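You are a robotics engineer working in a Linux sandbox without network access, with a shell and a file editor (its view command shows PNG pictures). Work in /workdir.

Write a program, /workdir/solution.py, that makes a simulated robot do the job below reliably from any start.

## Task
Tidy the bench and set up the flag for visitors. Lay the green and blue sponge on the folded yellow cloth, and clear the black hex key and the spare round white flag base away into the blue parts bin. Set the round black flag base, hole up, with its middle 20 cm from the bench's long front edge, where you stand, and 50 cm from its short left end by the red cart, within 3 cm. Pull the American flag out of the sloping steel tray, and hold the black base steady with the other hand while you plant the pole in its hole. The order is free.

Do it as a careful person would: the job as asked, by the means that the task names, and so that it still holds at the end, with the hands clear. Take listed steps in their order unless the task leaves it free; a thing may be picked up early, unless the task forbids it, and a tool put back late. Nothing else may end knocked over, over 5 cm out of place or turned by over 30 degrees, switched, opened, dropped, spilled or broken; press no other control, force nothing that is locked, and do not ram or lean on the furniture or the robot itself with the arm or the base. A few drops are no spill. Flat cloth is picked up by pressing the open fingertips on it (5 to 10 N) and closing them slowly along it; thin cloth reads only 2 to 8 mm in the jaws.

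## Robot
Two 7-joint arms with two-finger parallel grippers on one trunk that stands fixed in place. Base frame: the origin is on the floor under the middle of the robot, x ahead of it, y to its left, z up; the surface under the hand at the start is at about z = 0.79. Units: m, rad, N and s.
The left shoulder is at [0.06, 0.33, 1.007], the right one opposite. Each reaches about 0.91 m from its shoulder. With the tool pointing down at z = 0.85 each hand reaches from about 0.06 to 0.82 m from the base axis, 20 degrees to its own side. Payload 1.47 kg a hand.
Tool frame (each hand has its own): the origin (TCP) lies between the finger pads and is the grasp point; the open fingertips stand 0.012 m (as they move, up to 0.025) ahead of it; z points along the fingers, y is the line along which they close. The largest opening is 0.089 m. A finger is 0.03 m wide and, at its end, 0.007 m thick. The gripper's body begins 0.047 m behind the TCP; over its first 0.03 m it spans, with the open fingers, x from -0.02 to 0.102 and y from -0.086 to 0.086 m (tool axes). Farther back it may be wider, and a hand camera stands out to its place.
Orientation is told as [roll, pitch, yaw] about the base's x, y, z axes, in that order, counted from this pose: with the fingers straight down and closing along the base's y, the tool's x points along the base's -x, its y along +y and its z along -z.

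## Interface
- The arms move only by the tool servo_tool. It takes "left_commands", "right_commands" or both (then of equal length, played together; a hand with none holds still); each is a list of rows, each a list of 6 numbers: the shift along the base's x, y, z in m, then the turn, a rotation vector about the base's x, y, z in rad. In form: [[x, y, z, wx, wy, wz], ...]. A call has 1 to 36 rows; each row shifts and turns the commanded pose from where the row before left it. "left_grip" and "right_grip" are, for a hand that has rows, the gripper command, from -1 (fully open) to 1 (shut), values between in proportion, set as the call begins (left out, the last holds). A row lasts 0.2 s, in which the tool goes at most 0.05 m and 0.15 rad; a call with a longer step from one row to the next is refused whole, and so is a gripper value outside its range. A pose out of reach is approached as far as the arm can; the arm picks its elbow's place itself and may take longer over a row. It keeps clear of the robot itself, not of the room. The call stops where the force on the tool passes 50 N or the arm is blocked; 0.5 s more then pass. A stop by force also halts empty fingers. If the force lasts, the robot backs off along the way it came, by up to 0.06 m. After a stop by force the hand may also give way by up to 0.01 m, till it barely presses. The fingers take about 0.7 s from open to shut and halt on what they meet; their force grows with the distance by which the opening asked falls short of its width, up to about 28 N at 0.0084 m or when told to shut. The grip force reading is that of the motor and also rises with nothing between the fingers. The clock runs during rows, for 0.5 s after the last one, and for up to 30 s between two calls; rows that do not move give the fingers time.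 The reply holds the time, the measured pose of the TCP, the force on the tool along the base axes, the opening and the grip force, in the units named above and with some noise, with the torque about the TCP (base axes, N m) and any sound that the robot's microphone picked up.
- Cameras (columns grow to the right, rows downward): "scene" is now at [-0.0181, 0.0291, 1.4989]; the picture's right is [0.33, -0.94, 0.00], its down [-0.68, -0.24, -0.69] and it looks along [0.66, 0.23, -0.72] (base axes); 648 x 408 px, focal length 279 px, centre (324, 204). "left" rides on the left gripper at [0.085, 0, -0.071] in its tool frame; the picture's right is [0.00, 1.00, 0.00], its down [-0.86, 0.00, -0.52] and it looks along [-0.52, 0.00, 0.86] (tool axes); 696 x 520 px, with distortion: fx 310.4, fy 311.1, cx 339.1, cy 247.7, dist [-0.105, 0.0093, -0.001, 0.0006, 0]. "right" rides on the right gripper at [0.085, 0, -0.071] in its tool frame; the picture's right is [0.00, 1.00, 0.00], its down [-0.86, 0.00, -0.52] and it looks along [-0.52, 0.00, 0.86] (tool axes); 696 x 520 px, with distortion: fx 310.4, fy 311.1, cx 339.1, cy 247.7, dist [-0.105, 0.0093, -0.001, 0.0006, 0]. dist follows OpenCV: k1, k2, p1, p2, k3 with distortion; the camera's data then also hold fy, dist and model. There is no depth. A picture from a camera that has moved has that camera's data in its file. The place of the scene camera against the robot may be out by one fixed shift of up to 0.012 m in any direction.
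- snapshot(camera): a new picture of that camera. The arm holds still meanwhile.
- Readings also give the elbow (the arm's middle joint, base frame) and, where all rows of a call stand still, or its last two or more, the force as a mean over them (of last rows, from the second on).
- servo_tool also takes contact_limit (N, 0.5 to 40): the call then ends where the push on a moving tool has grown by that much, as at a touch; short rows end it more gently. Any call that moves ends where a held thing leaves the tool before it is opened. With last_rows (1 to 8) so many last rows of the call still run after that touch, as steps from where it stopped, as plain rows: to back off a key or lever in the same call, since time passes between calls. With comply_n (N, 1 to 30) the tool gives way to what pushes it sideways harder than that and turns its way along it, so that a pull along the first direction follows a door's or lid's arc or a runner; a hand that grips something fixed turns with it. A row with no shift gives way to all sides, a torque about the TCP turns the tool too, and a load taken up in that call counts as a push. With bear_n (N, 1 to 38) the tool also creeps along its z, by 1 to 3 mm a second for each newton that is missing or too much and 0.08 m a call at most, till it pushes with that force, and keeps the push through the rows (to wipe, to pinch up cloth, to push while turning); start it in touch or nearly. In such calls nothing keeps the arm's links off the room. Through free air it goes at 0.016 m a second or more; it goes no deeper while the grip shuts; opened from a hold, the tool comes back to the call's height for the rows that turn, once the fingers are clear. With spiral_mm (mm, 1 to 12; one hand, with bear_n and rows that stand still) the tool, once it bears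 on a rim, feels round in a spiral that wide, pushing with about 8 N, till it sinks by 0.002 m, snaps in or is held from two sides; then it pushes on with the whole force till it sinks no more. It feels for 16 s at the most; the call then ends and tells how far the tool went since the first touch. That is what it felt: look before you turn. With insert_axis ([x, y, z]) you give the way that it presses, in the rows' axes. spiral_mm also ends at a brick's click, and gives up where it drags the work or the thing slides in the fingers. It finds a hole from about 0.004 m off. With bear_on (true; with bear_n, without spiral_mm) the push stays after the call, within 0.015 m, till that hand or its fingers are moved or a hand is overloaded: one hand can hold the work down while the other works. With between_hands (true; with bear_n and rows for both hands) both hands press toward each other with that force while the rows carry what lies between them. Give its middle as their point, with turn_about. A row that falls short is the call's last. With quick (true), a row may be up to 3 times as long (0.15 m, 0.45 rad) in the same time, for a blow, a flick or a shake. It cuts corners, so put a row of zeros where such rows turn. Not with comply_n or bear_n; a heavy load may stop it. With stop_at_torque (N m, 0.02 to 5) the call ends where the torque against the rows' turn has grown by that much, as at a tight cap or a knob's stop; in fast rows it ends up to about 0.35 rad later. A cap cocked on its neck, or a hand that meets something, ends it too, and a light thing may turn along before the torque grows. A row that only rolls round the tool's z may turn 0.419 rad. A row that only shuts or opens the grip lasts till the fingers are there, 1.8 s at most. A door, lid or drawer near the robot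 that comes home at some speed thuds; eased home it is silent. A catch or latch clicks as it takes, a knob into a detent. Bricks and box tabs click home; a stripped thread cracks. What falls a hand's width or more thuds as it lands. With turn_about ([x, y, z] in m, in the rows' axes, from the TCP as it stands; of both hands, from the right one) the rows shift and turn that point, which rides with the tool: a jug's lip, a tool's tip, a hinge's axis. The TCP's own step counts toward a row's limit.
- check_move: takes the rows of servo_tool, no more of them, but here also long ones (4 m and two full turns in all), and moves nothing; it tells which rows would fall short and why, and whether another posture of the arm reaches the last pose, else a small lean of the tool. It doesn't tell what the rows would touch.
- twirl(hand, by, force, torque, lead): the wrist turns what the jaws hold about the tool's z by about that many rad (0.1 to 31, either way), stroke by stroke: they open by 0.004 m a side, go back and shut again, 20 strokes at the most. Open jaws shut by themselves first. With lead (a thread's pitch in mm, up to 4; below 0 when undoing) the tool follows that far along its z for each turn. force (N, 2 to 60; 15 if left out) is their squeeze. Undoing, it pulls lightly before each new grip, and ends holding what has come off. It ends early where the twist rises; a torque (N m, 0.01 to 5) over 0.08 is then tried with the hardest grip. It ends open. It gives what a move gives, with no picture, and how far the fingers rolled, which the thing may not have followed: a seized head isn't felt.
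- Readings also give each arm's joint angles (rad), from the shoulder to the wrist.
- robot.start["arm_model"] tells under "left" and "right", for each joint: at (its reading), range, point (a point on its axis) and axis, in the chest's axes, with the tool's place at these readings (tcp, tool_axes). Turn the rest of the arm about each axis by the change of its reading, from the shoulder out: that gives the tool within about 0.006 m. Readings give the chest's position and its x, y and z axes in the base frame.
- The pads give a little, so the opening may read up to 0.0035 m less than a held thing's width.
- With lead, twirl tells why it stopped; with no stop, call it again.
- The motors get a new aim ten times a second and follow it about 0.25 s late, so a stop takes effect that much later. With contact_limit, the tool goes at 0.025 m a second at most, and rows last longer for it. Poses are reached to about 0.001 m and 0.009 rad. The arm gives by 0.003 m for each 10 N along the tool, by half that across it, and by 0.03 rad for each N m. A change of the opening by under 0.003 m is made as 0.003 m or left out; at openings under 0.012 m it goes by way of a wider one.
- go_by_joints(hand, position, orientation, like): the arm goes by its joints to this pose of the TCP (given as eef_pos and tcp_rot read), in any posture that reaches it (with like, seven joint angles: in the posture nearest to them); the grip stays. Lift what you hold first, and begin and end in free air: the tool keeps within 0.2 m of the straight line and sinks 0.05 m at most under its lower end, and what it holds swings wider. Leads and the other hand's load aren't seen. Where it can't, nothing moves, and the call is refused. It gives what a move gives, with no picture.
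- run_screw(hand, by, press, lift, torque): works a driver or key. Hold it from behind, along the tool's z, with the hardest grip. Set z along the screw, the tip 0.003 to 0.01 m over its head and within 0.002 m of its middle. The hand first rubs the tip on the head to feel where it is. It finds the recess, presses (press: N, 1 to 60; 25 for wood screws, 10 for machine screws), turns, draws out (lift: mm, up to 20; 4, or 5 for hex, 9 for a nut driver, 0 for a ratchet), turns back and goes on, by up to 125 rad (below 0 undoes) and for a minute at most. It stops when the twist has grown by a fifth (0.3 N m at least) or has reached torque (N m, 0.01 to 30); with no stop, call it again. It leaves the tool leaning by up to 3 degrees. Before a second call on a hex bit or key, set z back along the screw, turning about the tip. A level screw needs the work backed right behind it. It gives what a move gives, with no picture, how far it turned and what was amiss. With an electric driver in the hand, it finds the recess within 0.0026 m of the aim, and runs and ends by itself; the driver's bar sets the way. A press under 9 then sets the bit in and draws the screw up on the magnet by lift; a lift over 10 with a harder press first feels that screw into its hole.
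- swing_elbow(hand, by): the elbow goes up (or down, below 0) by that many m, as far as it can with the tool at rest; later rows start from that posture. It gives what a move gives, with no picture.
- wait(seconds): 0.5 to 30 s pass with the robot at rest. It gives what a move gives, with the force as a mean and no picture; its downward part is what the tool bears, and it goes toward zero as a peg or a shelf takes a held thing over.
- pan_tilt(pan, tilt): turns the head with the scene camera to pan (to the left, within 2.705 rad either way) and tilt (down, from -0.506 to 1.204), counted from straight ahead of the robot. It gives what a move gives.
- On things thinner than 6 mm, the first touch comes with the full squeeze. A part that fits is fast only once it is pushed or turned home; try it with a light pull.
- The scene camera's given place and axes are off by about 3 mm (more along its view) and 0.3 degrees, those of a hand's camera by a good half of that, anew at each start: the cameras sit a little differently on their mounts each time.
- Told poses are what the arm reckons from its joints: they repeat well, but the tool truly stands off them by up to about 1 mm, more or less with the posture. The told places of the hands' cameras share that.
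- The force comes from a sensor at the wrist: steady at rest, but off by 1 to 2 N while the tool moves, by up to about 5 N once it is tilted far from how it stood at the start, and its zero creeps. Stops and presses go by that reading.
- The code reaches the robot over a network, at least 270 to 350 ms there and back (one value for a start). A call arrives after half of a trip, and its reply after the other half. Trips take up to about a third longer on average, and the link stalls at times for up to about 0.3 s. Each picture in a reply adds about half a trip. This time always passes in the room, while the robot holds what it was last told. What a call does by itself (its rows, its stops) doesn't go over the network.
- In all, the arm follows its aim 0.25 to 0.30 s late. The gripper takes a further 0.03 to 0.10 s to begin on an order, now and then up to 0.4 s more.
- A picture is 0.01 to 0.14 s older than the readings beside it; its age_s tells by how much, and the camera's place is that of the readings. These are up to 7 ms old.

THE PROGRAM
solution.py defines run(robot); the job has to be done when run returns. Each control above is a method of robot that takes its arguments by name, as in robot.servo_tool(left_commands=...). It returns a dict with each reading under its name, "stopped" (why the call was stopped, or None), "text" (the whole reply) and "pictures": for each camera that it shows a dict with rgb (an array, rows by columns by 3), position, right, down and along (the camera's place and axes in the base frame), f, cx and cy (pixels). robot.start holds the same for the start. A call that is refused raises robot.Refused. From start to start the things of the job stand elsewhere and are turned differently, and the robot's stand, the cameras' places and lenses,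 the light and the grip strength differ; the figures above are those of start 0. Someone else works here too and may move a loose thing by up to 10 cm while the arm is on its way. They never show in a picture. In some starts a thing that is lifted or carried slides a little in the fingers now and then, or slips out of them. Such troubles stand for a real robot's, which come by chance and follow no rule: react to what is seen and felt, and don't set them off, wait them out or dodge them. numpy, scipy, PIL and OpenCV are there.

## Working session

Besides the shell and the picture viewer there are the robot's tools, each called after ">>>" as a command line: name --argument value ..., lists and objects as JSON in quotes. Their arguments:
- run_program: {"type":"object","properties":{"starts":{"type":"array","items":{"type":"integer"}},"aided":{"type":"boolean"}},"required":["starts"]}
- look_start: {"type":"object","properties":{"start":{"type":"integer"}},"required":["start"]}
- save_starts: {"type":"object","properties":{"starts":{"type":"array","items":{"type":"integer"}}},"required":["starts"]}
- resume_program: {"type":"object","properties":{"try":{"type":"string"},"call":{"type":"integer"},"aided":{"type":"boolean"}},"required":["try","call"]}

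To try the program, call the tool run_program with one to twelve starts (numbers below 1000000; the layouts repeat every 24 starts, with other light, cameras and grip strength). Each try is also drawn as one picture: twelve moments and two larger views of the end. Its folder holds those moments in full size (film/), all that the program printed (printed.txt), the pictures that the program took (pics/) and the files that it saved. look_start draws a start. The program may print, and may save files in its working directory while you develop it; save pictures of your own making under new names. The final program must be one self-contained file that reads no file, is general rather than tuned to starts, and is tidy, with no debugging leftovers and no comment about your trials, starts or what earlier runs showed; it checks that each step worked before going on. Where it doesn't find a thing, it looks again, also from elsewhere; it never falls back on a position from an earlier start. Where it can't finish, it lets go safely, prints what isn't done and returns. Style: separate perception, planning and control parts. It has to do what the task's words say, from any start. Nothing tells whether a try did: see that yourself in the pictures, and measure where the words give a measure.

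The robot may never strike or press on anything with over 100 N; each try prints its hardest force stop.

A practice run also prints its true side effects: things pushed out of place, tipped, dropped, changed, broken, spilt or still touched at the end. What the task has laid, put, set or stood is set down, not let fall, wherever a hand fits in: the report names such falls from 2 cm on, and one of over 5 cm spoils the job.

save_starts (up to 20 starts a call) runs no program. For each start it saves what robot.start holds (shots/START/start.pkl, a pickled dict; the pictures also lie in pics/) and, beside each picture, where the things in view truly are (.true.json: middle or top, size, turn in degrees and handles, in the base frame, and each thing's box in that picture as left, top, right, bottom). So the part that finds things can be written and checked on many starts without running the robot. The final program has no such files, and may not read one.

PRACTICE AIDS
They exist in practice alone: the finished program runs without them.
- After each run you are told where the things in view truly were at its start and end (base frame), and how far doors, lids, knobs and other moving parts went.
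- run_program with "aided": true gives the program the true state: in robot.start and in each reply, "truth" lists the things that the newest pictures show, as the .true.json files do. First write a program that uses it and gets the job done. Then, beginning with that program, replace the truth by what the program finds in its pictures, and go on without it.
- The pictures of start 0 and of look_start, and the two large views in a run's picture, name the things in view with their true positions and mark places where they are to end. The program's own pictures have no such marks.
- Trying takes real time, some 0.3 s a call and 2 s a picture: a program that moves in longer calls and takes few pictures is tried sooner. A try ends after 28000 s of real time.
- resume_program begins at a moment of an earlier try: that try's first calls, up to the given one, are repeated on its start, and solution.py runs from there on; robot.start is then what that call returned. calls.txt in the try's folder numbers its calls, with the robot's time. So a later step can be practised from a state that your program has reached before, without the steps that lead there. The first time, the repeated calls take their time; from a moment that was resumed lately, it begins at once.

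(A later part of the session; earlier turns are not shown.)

```bash
cd /workdir; sed -n 420,670p src/p3_planning.py; cat src/p4_control.py
```

```text
        return (pinch_options(spots, z + 0.001, both_ways, (22, 0, -22, *steep), (0,), KEY_THICK, opening)
                + pinch_options(short_arm, z + 0.001, both_ways + np.pi / 2, steep, (0,), KEY_THICK, opening))
    return pinch_options([(place.point, 0.0)], z + 0.012, np.arange(24) * np.pi / 12,
                         (0, 12, 24, 36, -12, -24, -36, -48), (0,), 0.024, opening)


def load_spheres(name, place):
    """Spheres that fill a thing where it lies."""
    if name == "sponge":
        size = np.array(place.form)
        radius = size.min() / 2
        axes = [np.linspace(-s / 2 + radius, s / 2 - radius, int(round(s / radius)) - 1) for s in size]
        local = box(*axes) + UP * size[2] / 2
    elif name == "key":
        radius = 0.004
        local = np.array([(a, 0, 0.003) for a in np.linspace(-1, 1, 8) * (KEY_LONG / 2 - 0.002)]
                         + [(KEY_LONG / 2, place.form * b, 0.003) for b in (0.016, KEY_SHORT - 0.003)])
    elif name == "flag":
        radius = 0.004
        local = box(np.linspace(0, POLE_LENGTH, 24) - POLE_GRIP, (0,), (0.003,))
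    else:
        radius = 0.005
        local = ring(DISC_RADIUS - radius, 0.004, 12)
    return np.c_[place.to_base(local), np.full(len(local), radius)]


def sponge_drag_options(place, bench, room):
    """Stances that press the shut fingertips on the sponge; each one's target is a free way toward the front."""
    leans = np.radians([(30, 0), (-42, 0), (-52, 0), (-62, 0), (0, 50), (0, -50), (0, 66), (0, -66)])
    options = []
    for aside in (-0.3, 0.0, 0.3, 0.7, 1.1):
        way = -DRAG * heading(bench.yaw + aside)
        passed = np.array([load_spheres("sponge", replace(place, point=place.point + t * way)) for t in (0.5, 1)])
        if room.gaps(passed).min() > 0.003 and bench.to_local(place.point + way)[0] > 0.25:
            for share, yaw, lean in itertools.product((0.1, 0.3), np.arange(24) * np.pi / 12, leans):
                point, axes = pinch(place.point + share * way, place.point[2] + place.form[2] - 0.007, yaw, *lean, 0, 0)
                options.append(Stance(point, axes, way + UP * 0.02, abs(aside - 0.2) + np.abs(lean).max(), way))
    return free_pushes(options, room)


def toppling_options(place, green, bench, room):
    """Stances from which the shut fingertips push a sponge on edge over, so that its green side comes up."""
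    length, thickness, height = place.form
    lying = Place(place.point - green * (thickness + height) / 2, place.yaw, form=(length, height, thickness))
    spheres = load_spheres("sponge", lying)
    if room.gaps(spheres[None])[0] < 0.005 or not on_top(bench, spheres[:, :3], 0.04).all():
        return []
    options = pinch_options([(place.point + 0.045 * green, 0.0)], place.point[2] + height - 0.008, ALL_ROUND,
                            (0, 20, -20), (0,), 0.0, 0.0)
    return free_pushes([replace(option, target=-DRAG * green) for option in options], room)


def free_pushes(options, room):
    """Those stances from which the shut hand has room to go on by the stance's target."""
    gaps = [Hand(0.0).gaps(room, np.array([o.point + UP * 0.02, o.point + o.target]), np.array([o.axes] * 2), True)
            for o in options]
    return [option for option, gap in zip(options, gaps) if gap.min() > 0.004]


@dataclass
class Hold:
    """A thing in a hand: where it lay, and the pose and the opening with which it was taken."""
    name: str
    place: Place
    point: np.ndarray
    axes: np.ndarray
    width: float = 0.0

    def spheres(self):
        spheres = load_spheres(self.name, self.place)
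        return np.c_[(spheres[:, :3] - self.point) @ self.axes, spheres[:, 3]]

    def setting_options(self, targets):
        """Stances that put the thing, as level as it lay, at each place (with its cost)."""
        options = []
        for target, cost in targets:
            spin = turn(UP * (target.yaw - self.place.yaw))
            point = target.point + spin @ (self.point - self.place.point)
            options.append(Stance(point, spin @ self.axes, UP * 0.12, cost, target))
        return options


def spots_near(point, reach, cost):
    """The point itself, and at a cost others round it; each with every turn."""
    spots = [(point, 0.0)] + [(point + step, cost) for step in ring(reach, 0, 4)]
    return [(Place(spot, yaw), extra) for spot, extra in spots for yaw in np.arange(18) * np.pi / 9]


def spots_in_bin(name, bin_place):
    if name == "key":
        return [(Place(bin_place.to_base((0.004 + s, 0, z)), bin_place.yaw + flip), 40 * abs(s) + cost)
                for s in (0, -0.006, 0.006) for flip in (0, np.pi)
                for z, cost in ((0.005, 0.0), (0.011, 0.3), (0.017, 0.6), (0.024, 1.4), (0.034, 5.0), (0.048, 7.0))]
    return [(Place(bin_place.to_base((0.004 + s, 0, 0.012)), bin_place.yaw + yaw), 10 * abs(s))
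            for s in (0, -0.015, 0.015) for yaw in np.arange(24) * np.pi / 12]


def clear_spots(bench, room, middle):
    """The roomiest spots on the bench near the given middle, each with every turn."""
    points = bench.to_base(box(np.arange(0.08, 0.36, 0.03), np.arange(-0.75, -0.2, 0.03), (0,)))
    gaps = room.gaps(np.c_[points + UP * 0.004, np.zeros(len(points))][:, None])
    costs = 20 * np.maximum(0.11 - gaps, 0) + 3 * np.abs(points[:, 1]) + np.linalg.norm(points - middle, axis=1)
    best = []
    for i in np.argsort(costs):
        if len(best) < 10 and all(np.linalg.norm(points[i] - points[k]) > 0.04 for k in best):
            best.append(i)
    return [(Place(points[i], yaw), costs[i]) for i in best for yaw in np.arange(12) * np.pi / 6]


def follow_thing(name, stance, before, after):
    """A stance carried along with the thing that it is meant for; None if that has moved far."""
    angle = 0.0 if name in ("white", "black") else wrap(after.yaw - before.yaw, np.pi)
    if after.distance(before) > 0.014 or abs(angle) > 0.25:
        return None
    spin = turn(UP * angle)
    return replace(stance, point=after.point + spin @ (stance.point - before.point), axes=spin @ stance.axes)


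POLE_OPENING, BASE_OPENING, CLOTH_OPENING = 0.034, 0.046, 0.05
HOVER = 0.06
SLANT = np.radians(48)


def pole_options(pole):
    """Stances that take the bare pole at a slant, the camera below the hand."""
    options = []
    for bearing, slant, (distance, cost) in itertools.product(np.radians(np.arange(-60, 61, 15)), (48, 56),
                                                              ((POLE_GRIP, 0.0), (POLE_GRIP + 0.012, 0.3))):
        axes = align(UP, pole.axis) @ tool_axes(bearing, np.radians(slant))
        options.append(Stance(pole.at(distance) - 0.011 * axes[:, 2], axes, -0.07 * unit(axes[:, 2] * (1, 1, 0.5)),
                              cost + 0.6 * abs(bearing + 0.15) + 0.02 * (slant - 48)))
    return options


def lifting_options(pole, for_planting):
    """Stances that take a fallen pole from above: so that it sits as one from the tray does, or in any way."""
    yaw, slope = np.arctan2(pole.axis[1], pole.axis[0]), np.degrees(np.arcsin(pole.axis[2]))
    if for_planting:
        shifts, ways = (0, -0.015, 0.015, 0.03), [(yaw, slope - np.array([42, 34, 27]))]
    else:
        pitches = np.array([22, 0, 32, 42, -22, -32, -42])
        shifts, ways = (0.03, 0.01, -0.015, -0.045, -0.07), [(yaw, pitches + slope), (yaw + np.pi, pitches - slope)]
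    options = []
    for shift, (bearing, pitches) in itertools.product(shifts, ways):
        spot = pole.at(POLE_GRIP + shift)
        floor = BENCH_Z + 0.001 if spot[2] < BENCH_Z + 0.012 else spot[2] - POLE_RADIUS
        options += pinch_options([(spot, 25 * abs(shift - shifts[0]))], floor, [bearing], pitches, (0,),
                                 2 * POLE_RADIUS, jaws_for("flag").meet)
    return options


def towing_options(stripes, normal):
    """Stances from which the fingertips go down on the flag's cloth, where that lies on a surface with this normal."""
    tilt, options = align(UP, normal), []
    spots = [(stripes, 0.0)] + [(stripes + step, 0.5) for step in ring(0.02, 0, 6)]
    for rise in (0.0, 0.02, 0.04):
        floor = max(stripes[2] - 0.02 + rise, BENCH_Z + 0.002)
        options += [Stance(stripes + tilt @ (o.point - stripes), tilt @ o.axes, tilt @ o.back, o.cost + 25 * rise)
                    for o in pinch_options(spots, floor, ALL_ROUND, (0, 18, -18, -32, -45), (0,), 0.0, CLOTH_OPENING)]
    return options


def as_lying(held):
    """The hold with which a pole, given in the tool's frame, is laid down level."""
    axis = TOOL_DOWN @ held.axis
    axes = align(axis, unit(axis * (1, 1, 0))) @ TOOL_DOWN
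    under = axes @ held.at(POLE_GRIP) - UP * POLE_RADIUS
    under[2] = min(under[2], (box((-0.015, 0.015), (0,), (fingertip(0),)) @ axes.T)[:, 2].min())
    return Hold("flag", Place(under, np.arctan2(axis[1], axis[0])), np.zeros(3), axes)


def sits_well(held):
    """Whether a pole, given in the tool's frame, can be planted as it is held."""
    return 0.55 < np.arccos(-held.axis[2]) < 1.2 and 0.075 < np.linalg.norm(held.tip) < 0.15


def waiting_options(arm):
    """Stances in which a hand waits with the flag upright, out to its own side."""
    return [Stance(arm.shoulder + (0.5, 0.2 * np.sign(arm.shoulder[1]), 0.17), tool_axes(bearing, SLANT), np.zeros(3))
            for bearing in np.radians(np.arange(-20, 81, 20))]


def steadying_options(place):
    """Stances that hold a base's boss from the side with the fingertips, leaving the hole free."""
    options = []
    for bearing in np.radians(np.arange(20, 171, 10)):
        point = place.point + UP * 0.047 - 0.003 * heading(bearing)
        axes = tool_axes(bearing, np.radians(47))
        options += [Stance(point, axes, UP * 0.08 - reach * heading(bearing), cost, bearing)
                    for reach, cost in ((0.055, 0.0), (0.03, 0.5))]
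    return options


def planting_options(held, axes, place, opposite, room):
    """Stances with the held pole upright on the floor of the base's hole, well apart from the other hand.
    Those count as better from whose way back the hand's camera sees the base."""
    upright = align(axes @ held.axis, UP) @ axes
    upright = turn(-UP * np.arctan2(upright[1, 2], upright[0, 2])) @ upright
    options = []
    for apart in np.radians(np.arange(90, 151, 10)):
        bearing = opposite - apart
        turned = turn(UP * bearing) @ upright
        point = place.point + UP * (BOSS_HEIGHT - HOLE_DEPTH) - turned @ held.tip
        back = UP * (HOLE_DEPTH + HOVER) - 0.085 * heading(bearing)
        eye = point + back + tool_axes(bearing, SLANT) @ CAMERA_AT
        rim = [place.point - DISC_RADIUS * heading(bearing + aside) for aside in (-1.4, -0.7, 0, 0.7, 1.4)]
        hidden = np.mean([room.blocks(eye[None], spot) for spot in rim])
        options.append(Stance(point, turned, back, 2 * abs(apart - np.radians(120)) + 2 * hidden))
    return options


def base_outlook(planting, place, slant):
    """The pose, as high as a planting's way back and at no greater slant, from which the camera sees the base."""
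    bearing = np.arctan2(planting.axes[1, 2], planting.axes[0, 2])
    axes = turn(heading(bearing + np.pi / 2) * max(np.arccos(-planting.axes[2, 2]) - slant, 0)) @ planting.axes
    eye = axes @ CAMERA_AT
    distance = (planting.point + planting.back + eye - place.point)[2] / -axes[2, 2]
    return place.point - distance * axes[:, 2] - eye, axes


class HoleGuess:
    """Where the hole may be, about a first estimate, given the spots at which the pole didn't go in."""

    def __init__(self, spread=0.001, play=0.0006):
        steps = np.arange(-20, 21) * 0.0002
        self.spots = box(steps, steps, (0,))[:, :2]
        self.odds = np.exp(-np.linalg.norm(self.spots, axis=1) / spread)
        self.play = play

    def rule_out(self, spot):
        self.odds *= 1 - 0.85 * np.exp(-(np.linalg.norm(self.spots - spot, axis=1) / self.play) ** 4)

    def best(self):
        side = int(np.sqrt(len(self.odds)))
        return self.spots[np.argmax(cv2.GaussianBlur(self.odds.reshape(side, side), (0, 0), 2))]


def viewing_options(target, distance, bearings, pitches, room):
    """Stances from which the hand's camera sees a point just past the fingertips; the first pitch is best."""
    sight = unit((-0.36, 0, 0.93))
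    options = []
    for yaw, pitch, reach in itertools.product(bearings, np.radians(pitches), (1, 0.75)):
        axes = tool_axes(yaw, pitch)
        point = target - axes @ (CAMERA_AT + sight * distance * reach)
        options.append(Stance(point, axes, np.zeros(3), 0.8 * abs(pitch - np.radians(pitches[0])) + 1 - reach))
    eyes = np.array([o.point + o.axes @ CAMERA_AT for o in options])
    return [o for o, hidden in zip(options, room.blocks(eyes, target + UP * 0.04)) if not hidden]
# ======================================================================================
# Control
# ======================================================================================

class Mishap(Exception):
    """A step did not end as it should."""


class Refusal(Mishap):
    """The robot would not make a move."""


class Slip(Mishap):
    """A hand lost what it held, or is about to."""


class Skew(Mishap):
    """The pole doesn't sit in the hand as it should."""


class Body:
    """The robot's controls, with its latest readings and what each hand holds."""

    def __init__(self, robot):
        self.robot, self.readings = robot, robot.start
        self.arms = {side: Arm(robot.start, side) for side in SIDES}
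        self.holds = dict.fromkeys(SIDES)
        self.asked = dict.fromkeys(SIDES, 0.0)

    def call(self, control, **arguments):
        """Runs one of the robot's controls, and checks that what was held is still held."""
        try:
            reply = getattr(self.robot, control)(**arguments)
        except self.robot.Refused as refusal:
            dev_log("REFUSED", control, refusal)  #DEV
            raise Refusal(f"a move was refused ({refusal})") from refusal
        if "left_eef_pos" in reply:
            self.readings = reply
        dev_call(self, control, arguments, reply)  #DEV
        for side in SIDES:
            if self.holds[side] and not self.grips(side):
                self.tighten(side)
        return reply

    def tighten(self, side):
        """Shuts the fingers further on a load that seems lost, since it may only have slid."""
        hold, self.holds[side] = self.holds[side], None
        self.grip(side, self.asked[side] - 0.01)
        if not self.grips(side):
            self.grip(side, 0.03)
            raise Slip(f"the {side} hand lost what it held")
        self.holds[side] = hold

    def reading(self, side, name):
        return np.array(self.readings[f"{side}_{name}"], float)

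    def joints(self, side):
        return self.reading(side, "joint angles")

    def width(self, side):
        return float(self.reading(side, "width"))

    def grips(self, side):
        return self.width(side) > 0.0015 and self.reading(side, "grip_force") > 1.5

    def pose(self, side):
        axes = Rotation.from_euler("xyz", self.reading(side, "tcp_rot")).as_matrix() @ TOOL_DOWN
        return self.reading(side, "eef_pos"), axes

    def hand(self, side):
        hold = self.holds[side]
        return Hand(self.width(side), hold.spheres()) if hold else Hand(self.width(side))

    def spheres(self, side):
        return whole_arm(self.arms[side], self.hand(side), self.joints(side), *self.pose(side))

    def own_hand(self, camera):
        """Spheres of the hand on which a camera rides."""
        opening = self.width(camera)
        return carry(np.vstack([finger_spheres(opening), palm_spheres(opening)[:-2]]), *self.pose(camera))

    def in_the_way(self, camera):
        """Spheres of the robot that may hide things from a camera."""
        spheres = [self.own_hand(side) if side == camera else self.spheres(side) for side in SIDES]
        return np.vstack(spheres) + (0, 0, 0, 0.003)

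    def picture(self, camera):
        return self.call("snapshot", camera=camera)["pictures"][camera]

    def trace(self, side, points, axes, step, limit=None):
        """Moves the tool straight from pose to pose; with a limit, only till it touches. True if it got through."""
        poses, rows = [self.pose(side), *zip(points, axes)], []
        for (start, start_axes), (end, end_axes) in zip(poses, poses[1:]):
            shift, spin = end - start, turn_between(start_axes, end_axes)
            count = int(np.ceil(max(np.linalg.norm(shift) / step, np.linalg.norm(spin) / 0.07, 1)))
            rows += [(np.r_[shift, spin] / count).tolist()] * count
        guard = {} if limit is None else {"contact_limit": limit}
        return not any(self.call("servo_tool", **{f"{side}_commands": rows[i:i + 36]}, **guard)["stopped"]
                       for i in range(0, len(rows), 36))

    def check_seat(self, side):
        """A base that slides down between the fingers reads narrower, by the taper of its boss."""
        hold, width = self.holds[side], self.width(side)
        lost = min(hold.width, 2 * BOSS_RADIUS) - width
        if lost > 0.002:
            self.holds[side] = replace(hold, point=hold.point + UP * lost / BOSS_TAPER, width=width)
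            raise Slip(f"it slides out of the {side} hand")

    def carry_along(self, side, points, axes):
        """Takes a load through these poses, a short stretch at a time. True if it got to the last."""
        for i in range(0, len(points), 5):
            through = self.trace(side, points[i:i + 5], axes[i:i + 5], 0.011)
            self.check_seat(side)
            if not through:
                return False
        return np.linalg.norm(self.pose(side)[0] - points[-1]) < 0.008

    def glide(self, side, point, axes=None, step=0.03, limit=None):
        return self.trace(side, [point], [self.pose(side)[1] if axes is None else axes], step, limit)

    def shift(self, side, by, **how):
        return self.glide(side, self.pose(side)[0] + by, **how)

    def grip(self, side, opening):
        """Drives the fingers toward an opening."""
        self.asked[side] = opening
        command = float(np.clip(1 - 2 * opening / FULL_OPENING, -1, 1))
        self.call("servo_tool", **{f"{side}_commands": [[0.0] * 6] * 4, f"{side}_grip": command})

    def let_go(self, side, opening):
        self.holds[side] = None
        self.grip(side, opening)

    def hop(self, side, joints):
        """Goes to a posture by the joints; where that is refused, in halves and at last by the tool.
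        False if the arm reaches the pose in another posture."""
        (point,), (axes,) = self.arms[side].pose(joints)
        angles = Rotation.from_matrix(axes @ TOOL_DOWN).as_euler("xyz")
        try:
            arrived = not self.call("go_by_joints", hand=side, position=point.tolist(),
                                    orientation=angles.tolist(), like=joints.tolist())["stopped"]
        except Refusal:
            if np.abs(joints - self.joints(side)).max() > 0.3:
                return self.hop(side, (joints + self.joints(side)) / 2) and self.hop(side, joints)
            arrived = self.glide(side, point, axes, step=0.015)
        if not arrived:
            raise Mishap(f"the {side} arm was stopped on its way")
        return np.abs(self.joints(side) - joints).max() < 0.5

    def follow(self, side, path):
        """Goes through the postures of a path. False as soon as the arm strays from them."""
        return all(self.hop(side, joints) for joints in split_path(self.arms[side], path))
```

```bash
cd /workdir; sed -n 1,460p src/p5_job.py
```

```text
# ======================================================================================
# The job
# ======================================================================================

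WORDS = {"sponge": "the sponge", "cloth": "the cloth", "bin": "the parts bin", "key": "the hex key",
         "white": "the white base", "black": "the black base", "flag": "the flag"}
TASKS = {"sponge": "laying the sponge on the cloth", "key": "putting the hex key in the bin",
         "white": "putting the white base in the bin", "black": "setting the black base in its place",
         "flag": "planting the flag"}
RESTS_ON = {"sponge": ("cloth",), "key": (), "white": ("key",), "black": (), "flag": ()}
LOOKOUTS = [(0.42, -0.68, 0), (0.28, -0.28, 0), (0.22, -0.58, 0), (0.50, -0.42, 0), (0.38, -0.10, 0), (0.15, -0.85, 0)]
FLAG_LOOKOUTS = [(*GOAL_ON_BENCH, 0), *LOOKOUTS, (0.48, -0.14, TRAY_HEIGHT)]
SIDES_TO_LOOK_FROM = (ALL_ROUND, (0.9, 1.4), (-0.9, -1.4))
TOWARD_TRAY = [("left", bearing) for bearing in (-0.75, -0.1, 0.35, -1.05, -0.4, 0.6, 1.2)]
TOWARD_STRIPES = (-0.9, 0.9, -1.9, 1.9, 0.0, np.pi, -1.4, 1.4)
TOWARD_BASE = [("left", -0.9), ("right", 1.3), ("right", 0.9), ("left", -0.5), ("left", -1.4), ("right", 1.8)]


def other(side):
    return SIDES[1 - SIDES.index(side)]


class Worker:
    """Looking and getting about."""

    def __init__(self, robot):
        self.body = Body(robot)
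        self.scene = None
        self.start = robot.start
        self.gains = {camera: View(picture, self.body.in_the_way(camera)).gains(in_front)
                      for camera, picture in self.start["pictures"].items()}
        self.failed, self.trusted = [], {}
        self.passed = {side: [] for side in SIDES}

    def free_hands(self):
        return [side for side in SIDES if self.body.holds[side] is None]

    def balanced(self, view):
        return view.balance(lambda points: on_top(self.scene.bench, points, 0.01), self.scene.tray)

    def view(self, camera, picture=None):
        """A view of the bench, without what the robot and its load hide."""
        picture = picture or self.body.picture(camera)
        view = View(picture, self.body.in_the_way(camera), self.gains[camera])
        hold = self.body.holds[camera]
        if hold:
            margin = 0.003 if isinstance(hold, Pole) else 0.008
            view.hide(carry(hold.spheres(), *self.body.pose(camera)) + (0, 0, 0, margin))
        return self.balanced(view)

    def room(self, side, without=(), alone=False):
        spheres = np.zeros((0, 4)) if alone else self.body.spheres(other(side)) + (0, 0, 0, 0.005)
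        return Room(self.scene.solids(without), spheres)

    def stances(self, side, hand, room, options, **how):
        """The options that can be taken, the best first; those like a failed one count as worse."""
        options = [replace(o, cost=o.cost + 1.5 * sum(o.is_like(f) for f in self.failed)) for o in options]
        return settle(self.body.arms[side], hand, room, options, **how)

    def travel(self, side, joints):
        """Takes an arm to a posture by a free way, which is planned anew if the arm strays from it."""
        body, arm = self.body, self.body.arms[side]
        for _ in range(3):
            points, axes = arm.pose(np.array([body.joints(side), joints]))
            if (np.abs(joints - body.joints(side)).max() < 0.2 and np.linalg.norm(points[0] - points[1]) < 0.002
                    and np.abs(axes[0] - axes[1]).max() < 0.01):
                return
            path = find_path(arm, body.hand(side), self.room(side), body.joints(side), joints, self.passed[side][-8:])
            if path is None:
                raise Mishap(f"there is no free way for the {side} arm")
            self.passed[side] += path[:-1]
            if body.follow(side, path):
                return
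            dev_log("ASTRAY", body.joints(side), path)  #DEV
        raise Mishap(f"the {side} arm did not get where it was sent")

    def rise(self, side):
        """Takes a hand that is down at the bench up into free air."""
        point, axes = self.body.pose(side)
        height = BENCH_Z + 0.14 - point[2]
        if height > 0.015:
            way = way_up(self.body.hand(side), self.room(side), point, axes, height)
            self.body.shift(side, way, step=0.005, limit=6)

    def park(self, side):
        self.travel(side, parking_joints(self.body.arms[side]))

    def go_to(self, side, stance, opening):
        """Brings a hand, so far open, to the way back from a stance; the other one makes room."""
        self.park(other(side))
        self.body.grip(side, opening)
        self.travel(side, stance.joints)

    def aim(self, target, sides, bearings=ALL_ROUND, pitches=(-8, 10, 30, 50), distance=0.36, alone=True):
        """Brings one of the hands' cameras to bear on a point, as a rule with the other arm out of the way.
        Tells which, or None if none can."""
        choices = []
        for side in sides:
            options = viewing_options(target, distance, bearings, pitches, self.room(side, ("flag",), True))
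            choices += [(stance.cost + 0.15 * np.abs(stance.joints - self.body.joints(side)).max(), side, stance)
                        for stance in self.stances(side, self.body.hand(side), self.room(side, alone=alone), options)]
        if not choices:
            return None
        _, side, stance = min(choices, key=lambda choice: choice[0])
        if alone:
            self.park(other(side))
        self.travel(side, stance.joints)
        return side

    def notice(self, names, views, area=None):
        """Updates the places of those of the things that the views show, and names them."""
        seen = []
        for name in FINDERS:
            if name in names:
                place = self.scene.find(name, views, area)
                dev_seen(self, name, place)  #DEV
                if place:
                    self.scene.places[name] = place
                    seen.append(name)
        return seen

    def review_supports(self, view):
        """Updates the places of the cloth and the bin, if a view shows them whole or shows them gone."""
        for name in SUPPORTS.keys() & self.scene.places.keys():
            place = self.scene.find(name, [view], around(self.scene.places[name].point, 0.17))
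            if place and (place.quality > 0.9 or self.scene.is_gone(name, view)):
                dev_seen(self, name, place)  #DEV
                self.scene.places[name] = place

    def search(self, name, near=None):
        """Looks for a thing near a point, then all over the bench and from several sides."""
        self.scene.places.pop(name, None)
        targets = ([] if near is None else [near]) + [self.scene.bench.to_base(spot) for spot in LOOKOUTS]
        for bearings, target in itertools.product(SIDES_TO_LOOK_FROM, targets):
            side = self.aim(target, self.free_hands(), bearings)
            if side:
                view = self.view(side)
                self.review_supports(view)
                if self.notice([name], [view]):
                    return
        raise Mishap(f"{WORDS[name]} was not found")

    def seems_gone(self, name, view):
        return not self.trusted.get(name) and self.scene.is_gone(name, view)

    def find_again(self, name, view):
        """Finds a thing that seemed to be gone. If it has not moved, it isn't taken for gone the next time."""
        before = self.scene.places[name]
        if not self.notice([name], [view]):
            self.search(name, before.point)
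        self.trusted[name] = self.scene.places[name].distance(before) < 0.01

    def bench_from(self, pictures):
        return find_bench([View(picture, self.body.in_the_way(camera), self.gains[camera]).balance(in_front)
                           for camera, picture in pictures.items()])

    def survey(self):
        """Finds the bench and what is on it."""
        pictures = {side: self.start["pictures"][side] for side in SIDES}
        bench = self.bench_from(pictures)
        for pan in (0.5, 0.1, 0.9):
            if bench is None:
                self.body.call("pan_tilt", pan=pan, tilt=0.95)
                bench = self.bench_from({camera: self.body.picture(camera) for camera in ("scene", *SIDES)})
        if bench is None:
            raise Mishap("the bench was not found")
        self.scene = Scene(bench)
        dev_bench(self)  #DEV
        self.notice(FINDERS, [self.view(side, picture) for side, picture in pictures.items()])
        for side in sorted(SIDES, key=lambda s: -abs(self.body.pose(s)[0][1])):
            self.park(side)
        for spot in LOOKOUTS[:2]:
            missing = [name for name in FINDERS if name not in self.scene.places]
            side = missing and self.aim(bench.to_base(spot), SIDES)
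            if side:
                self.notice(missing, [self.view(side)])


class Tidier(Worker):
    """Taking things and setting them down."""

    def targets(self, name):
        if HOMES[name] is None:
            return spots_near(self.scene.goal(), 0.012, 1.0)
        home = self.scene.places[HOMES[name]]
        if name == "sponge":
            return spots_near(home.point + UP * CLOTH[2], 0.015, 0.5)
        return spots_in_bin(name, home)

    def free_spots(self, name):
        return clear_spots(self.scene.bench, self.room("left", (name,), True), self.scene.goal())

    def settings(self, side, hold, targets, joints):
        """The stances that set a load down at the targets; those far from the posture `joints` count as worse."""
        hand = Hand(jaws_for(hold.name, hold.place).release, hold.spheres())
        room = self.room(side, (hold.name, *RESTS_ON[hold.name]), True)
        return sorted((replace(setting, cost=setting.cost + 0.2 * np.abs(setting.working_joints - joints).max())
                       for setting in self.stances(side, hand, room, hold.setting_options(targets))),
                      key=lambda setting: setting.cost)

    def choose(self, name, targets):
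        """The cost, the hand and the grasp with which a thing is best brought to one of the targets."""
        place = self.scene.places[name]
        hand, options = Hand(jaws_for(name, place).meet), grasp_options(name, place)
        plans = []
        for side in self.free_hands():
            grasps = self.stances(side, hand, self.room(side, (name,), True), options, thorough=True)
            for grasp in distinct(grasps)[:24]:
                if plans and grasp.cost + 0.3 > min(plan[0] for plan in plans):
                    break
                hold = Hold(name, place, grasp.point, grasp.axes)
                settings = self.settings(side, hold, targets, grasp.working_joints)
                if settings:
                    plans.append((grasp.cost + settings[0].cost, side, grasp))
        return min(plans, key=lambda plan: plan[0], default=None)

    def plan_move(self, name, may_relay):
        """The hand and the grasp for a thing, and whether it goes by way of a free spot; None if there are none."""
        direct = None if may_relay and self.scene.on_edge(name) else self.choose(name, self.targets(name))
        if may_relay and (direct is None or direct[0] > 5.5):
            relay = self.choose(name, self.free_spots(name))
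            if relay and (direct is None or relay[0] + 2 < direct[0]):
                return *relay[1:], True
        return direct and (*direct[1:], False)

    def check_place(self, side, name, stance):
        """Looks at the thing that a stance is meant for. Gives the stance, corrected, or None if it has moved."""
        planned, view = self.scene.places[name], self.view(side)
        if self.notice([name], [view], around(planned.point, 0.05 if name == "sponge" else 0.03)):
            return follow_thing(name, stance, planned, self.scene.places[name])
        if not self.seems_gone(name, view):
            return stance
        self.find_again(name, view)
        return None

    def descend(self, side, name, grasp):
        """Brings the open fingers down round a thing, for a thin one not quite. False if they meet something."""
        self.body.glide(side, grasp.point + grasp.back, grasp.axes)
        return self.body.glide(side, grasp.point + UP * 0.005 * (name in THIN), step=0.004, limit=4)

    def close_on(self, side, name, grasp):
        """Shuts the fingers, for a thin thing right down on what it lies on. Tells whether they hold it."""
        body, jaws = self.body, jaws_for(name, self.scene.places.get(name))
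        if name in THIN:
            body.glide(side, grasp.point - UP * 0.005, step=0.001, limit=3)
            body.shift(side, -UP * 0.0007)
        body.grip(side, jaws.squeeze)
        if name == "sponge" and body.reading(side, "grip_force") < 8:
            body.grip(side, 0.7 * jaws.squeeze)
        if name in THIN and body.grips(side) and body.reading(side, "grip_force") < 12:
            body.grip(side, 0.013)
            body.shift(side, UP * 0.001)
            body.grip(side, jaws.squeeze)
        if body.grips(side) and body.width(side) < jaws.widest:
            return True
        body.grip(side, jaws.meet)
        return False

    def take(self, side, name, grasp):
        """Picks a thing up. False if it is no longer where the grasp was planned."""
        body = self.body
        self.go_to(side, grasp, jaws_for(name, self.scene.places[name]).meet)
        grasp = self.check_place(side, name, grasp)
        if grasp is None:
            return False
        if (self.descend(side, name, grasp) and not self.seems_gone(name, self.view(side))
                and self.close_on(side, name, grasp)):
            body.holds[side] = Hold(name, self.scene.places.pop(name), *body.pose(side), body.width(side))
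            self.trusted[name] = False
            body.shift(side, grasp.back * 0.012 / grasp.back[2], step=0.004)
            body.check_seat(side)
            return True
        self.failed.append(grasp)
        body.glide(side, grasp.point + grasp.back)
        self.find_again(name, self.view(side))
        return False

    def best_hand(self, name, opening, options):
        """The free hand that takes one of the stances at a thing best, and that stance; or twice None."""
        choices = [(side, stance) for side in self.free_hands()
                   for stance in self.stances(side, Hand(opening), self.room(side, (name,), True), options)[:1]]
        return min(choices, key=lambda choice: choice[1].cost, default=(None, None))

    def sponge_pushes(self, awkward):
        """The stances that tip a sponge on edge over, or else those that draw an awkward one toward the front."""
        place, bench, room = self.scene.places["sponge"], self.scene.bench, self.room("left", ("sponge",), True)
        side = self.scene.on_edge("sponge") and self.aim(place.point, self.free_hands())
        options = toppling_options(place, self.scene.green_side(self.view(side)), bench, room) if side else []
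        return sponge_drag_options(place, bench, room) if awkward and not options else options

    def push_sponge(self, options):
        """Sets the shut fingertips down on the sponge or beside it, and moves them along. False if no hand can."""
        side, stance = self.best_hand("sponge", 0.0, options)
        if side is None:
            return False
        dev_plan("drag", side, stance)  #DEV
        self.failed.append(stance)
        self.go_to(side, stance, 0.0)
        if self.body.glide(side, stance.point + UP * 0.018, step=0.004, limit=4):
            self.body.glide(side, stance.point - UP * 0.006, step=0.001, limit=3.5)
            self.body.shift(side, stance.target, step=0.004, limit=8)
        self.body.glide(side, stance.point + stance.back, step=0.005, limit=6)
        return True

    def carry(self, side, targets):
        """Takes what a hand holds to over one of the targets, low above the bench where it can. Tells the setting."""
        body, arm, hold = self.body, self.body.arms[side], self.body.holds[side]
        settings = self.settings(side, hold, targets, body.joints(side))
        if not settings:
            raise Mishap(f"there is no room to set {WORDS[hold.name]} down")
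        self.park(other(side))
        room, floor = self.room(side), hold.point[2] - hold.place.point[2] + BENCH_Z
        for setting in distinct(settings)[:6] if body.pose(side)[0][2] < floor + 0.145 else ():
            route = setting.cost < settings[0].cost + 1.5 and low_route(
                arm, body.hand(side), room, self.scene.bench, body.pose(side), setting, floor)
            dev_log("route", route and np.round((route[0][:, 2] - floor) * 100).astype(int))  #DEV
            if route and can_follow(arm, self.room(side, ("trunk",)), body.joints(side), *route):
                dev_plan(hold.name + " low", side, setting)  #DEV
                if body.carry_along(side, *route):
                    dev_log("arrived at", body.joints(side).round(2))  #DEV
                    return setting
                break
        dev_plan(hold.name + " HIGH", side, settings[0])  #DEV
        self.rise(side)
        self.travel(side, settings[0].joints)
        return settings[0]

    def lower(self, side, setting):
        """Lowers what a hand holds till it rests, and lets go. False if it meets something on the way."""
        body, hold = self.body, self.body.holds[side]
        above = np.r_[setting.point[:2], body.pose(side)[0][2]]
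        body.glide(side, above, setting.axes)
        if body.glide(side, setting.point + UP * 0.025, step=0.004, limit=4):
            body.glide(side, setting.point - UP * 0.006, step=0.0015, limit=2.5)
        dev_log("set down at", round(body.pose(side)[0][2] - setting.point[2], 4))  #DEV
        if body.pose(side)[0][2] > setting.point[2] + 0.021:
            self.failed.append(setting)
            body.glide(side, above, step=0.008)
            return False
        body.let_go(side, jaws_for(hold.name, hold.place).release)
        body.shift(side, UP * 0.03, step=0.01)
        body.glide(side, setting.point + setting.back)
        return True

    def put(self, side, relay):
        """Sets down what a hand holds, and looks where it lies: where it belongs,
        or on a free spot if it is to go by way of one or if the cloth or the bin isn't as it was."""
        hold = self.body.holds[side]
        name, home = hold.name, None if relay else HOMES[hold.name]
        for _ in range(3):
            setting = self.carry(side, self.free_spots(name) if relay else self.targets(name))
            view = home and self.view(side)
            if not (home and self.scene.is_gone(home, view)) and self.lower(side, setting):
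                return self.check_setting(side, hold, setting.target, home)
            if home:
                self.review_supports(view)
                self.put(side, relay=True)
                return self.search(home, setting.target.point)
        raise Mishap(f"{WORDS[name]} could not be set down")

    def check_setting(self, side, hold, target, home):
        """Finds a thing that was just let go. Low in the bin it may be out of sight."""
        view = self.view(side)
        stayed = home is None or not self.scene.is_gone(home, view)
        if not stayed:
            self.search(home, target.point)
        if stayed and self.notice([hold.name], [view], around(target.point, 0.06)):
            return
        if stayed and home == "bin":
            self.scene.places[hold.name] = replace(target, form=hold.place.form)
        else:
            self.search(hold.name, target.point)

    def clear_hands(self):
        """After a mishap: sets down what is held and raises the hands off the bench."""
        for side in SIDES:
            while isinstance(self.body.holds[side], Hold):
                with suppress(Slip):
                    self.put(side, relay=True)
            if self.body.holds[side] is None and self.body.width(side) < 0.01:
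                self.body.grip(side, 0.02)
            self.rise(side)

    def bring(self, name):
        """Brings a thing to where it belongs, even if it is moved or slips. If it fell there, it is set down anew."""
        last_seen, fell, relays, dead_ends = None, False, 0, 0
        for tries in range(12):
            for needed in filter(None, (HOMES[name], name)):
                if needed not in self.scene.places:
                    self.search(needed, last_seen)
            home = self.scene.is_home(name)
            wanted = fell or not self.scene.is_home(name, neatly=tries < 3)
            plan = wanted and self.plan_move(name, relays < 2 and not home)
            if home and not plan:
                return
            awkward = not home and (not plan or plan[1].cost > 4 and tries < 4)
            pushed = name == "sponge" and self.push_sponge(self.sponge_pushes(awkward))
            if pushed or not plan:
                dead_ends += not pushed
                if dead_ends > 1:
                    raise Mishap(f"no hand can get at {WORDS[name]}")
                self.search(name, self.scene.places[name].point)
                continue
            (side, grasp, relay), fell = plan, False
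            dev_plan(name, side, grasp, relay)  #DEV
            try:
                if self.take(side, name, grasp):
                    relays += relay
                    self.put(side, relay)
            except Mishap as mishap:
                print(f"With {WORDS[name]}: {mishap}.")
                last_seen, fell = np.r_[self.body.pose(side)[0][:2], BENCH_Z], isinstance(mishap, Slip)
                self.failed.append(grasp)
                self.clear_hands()
        raise Mishap("too many tries failed")


class Planter(Tidier):
    """Taking the flag with the left hand, and planting it while the right one holds the base."""

    def __init__(self, robot):
        super().__init__(robot)
        self.flag_left_tray = False
        self.skews = 0

    def park(self, side):
        if isinstance(self.body.holds[side], Pole):
            for stance in self.stances(side, self.body.hand(side), self.room(side, alone=True),
                                       waiting_options(self.body.arms[side]), near=self.body.joints(side))[:1]:
                return self.travel(side, stance.joints)
        return super().park(side)

    def free_spots(self, name):
        """The flag is laid with its heavy end away from the bench's front edge, best where the left hand gets it."""
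        if name != "flag":
            return super().free_spots(name)
        hand, room, spots = Hand(jaws_for("flag").meet), self.room("left", ("flag",), True), []
        for spot, cost in super().free_spots(name):
            if np.cos(spot.yaw - self.scene.bench.yaw) > -0.1:
                grasps = self.stances("left", hand, room, lifting_options(Pole.lying(spot), for_planting=True))
                spots.append((spot, cost + (grasps[0].cost if grasps else 10)))
        return spots

    def check_setting(self, side, hold, target, home):
        if hold.name != "flag":
            super().check_setting(side, hold, target, home)

    def close_view(self, side):
        """A view for the pole, which stands in front of everything but the camera's own hand."""
        return self.balanced(View(self.body.picture(side), self.body.own_hand(side), self.gains[side]))

    def find_pole(self, outlooks, guess, reach, lean):
        """A standing pole near the guess, from two views at least half a radian apart; None if there is none."""
        planes = []
        for hand, bearing in outlooks:
            side = self.aim(guess.at(0.09), [hand], [bearing], (54, 45, 62), 0.27)
            plane = side and sight_pole(self.close_view(side), guess, (0.035, 0.15), reach, lean)
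            if plane is None:
                continue
            for earlier in reversed(planes):
```

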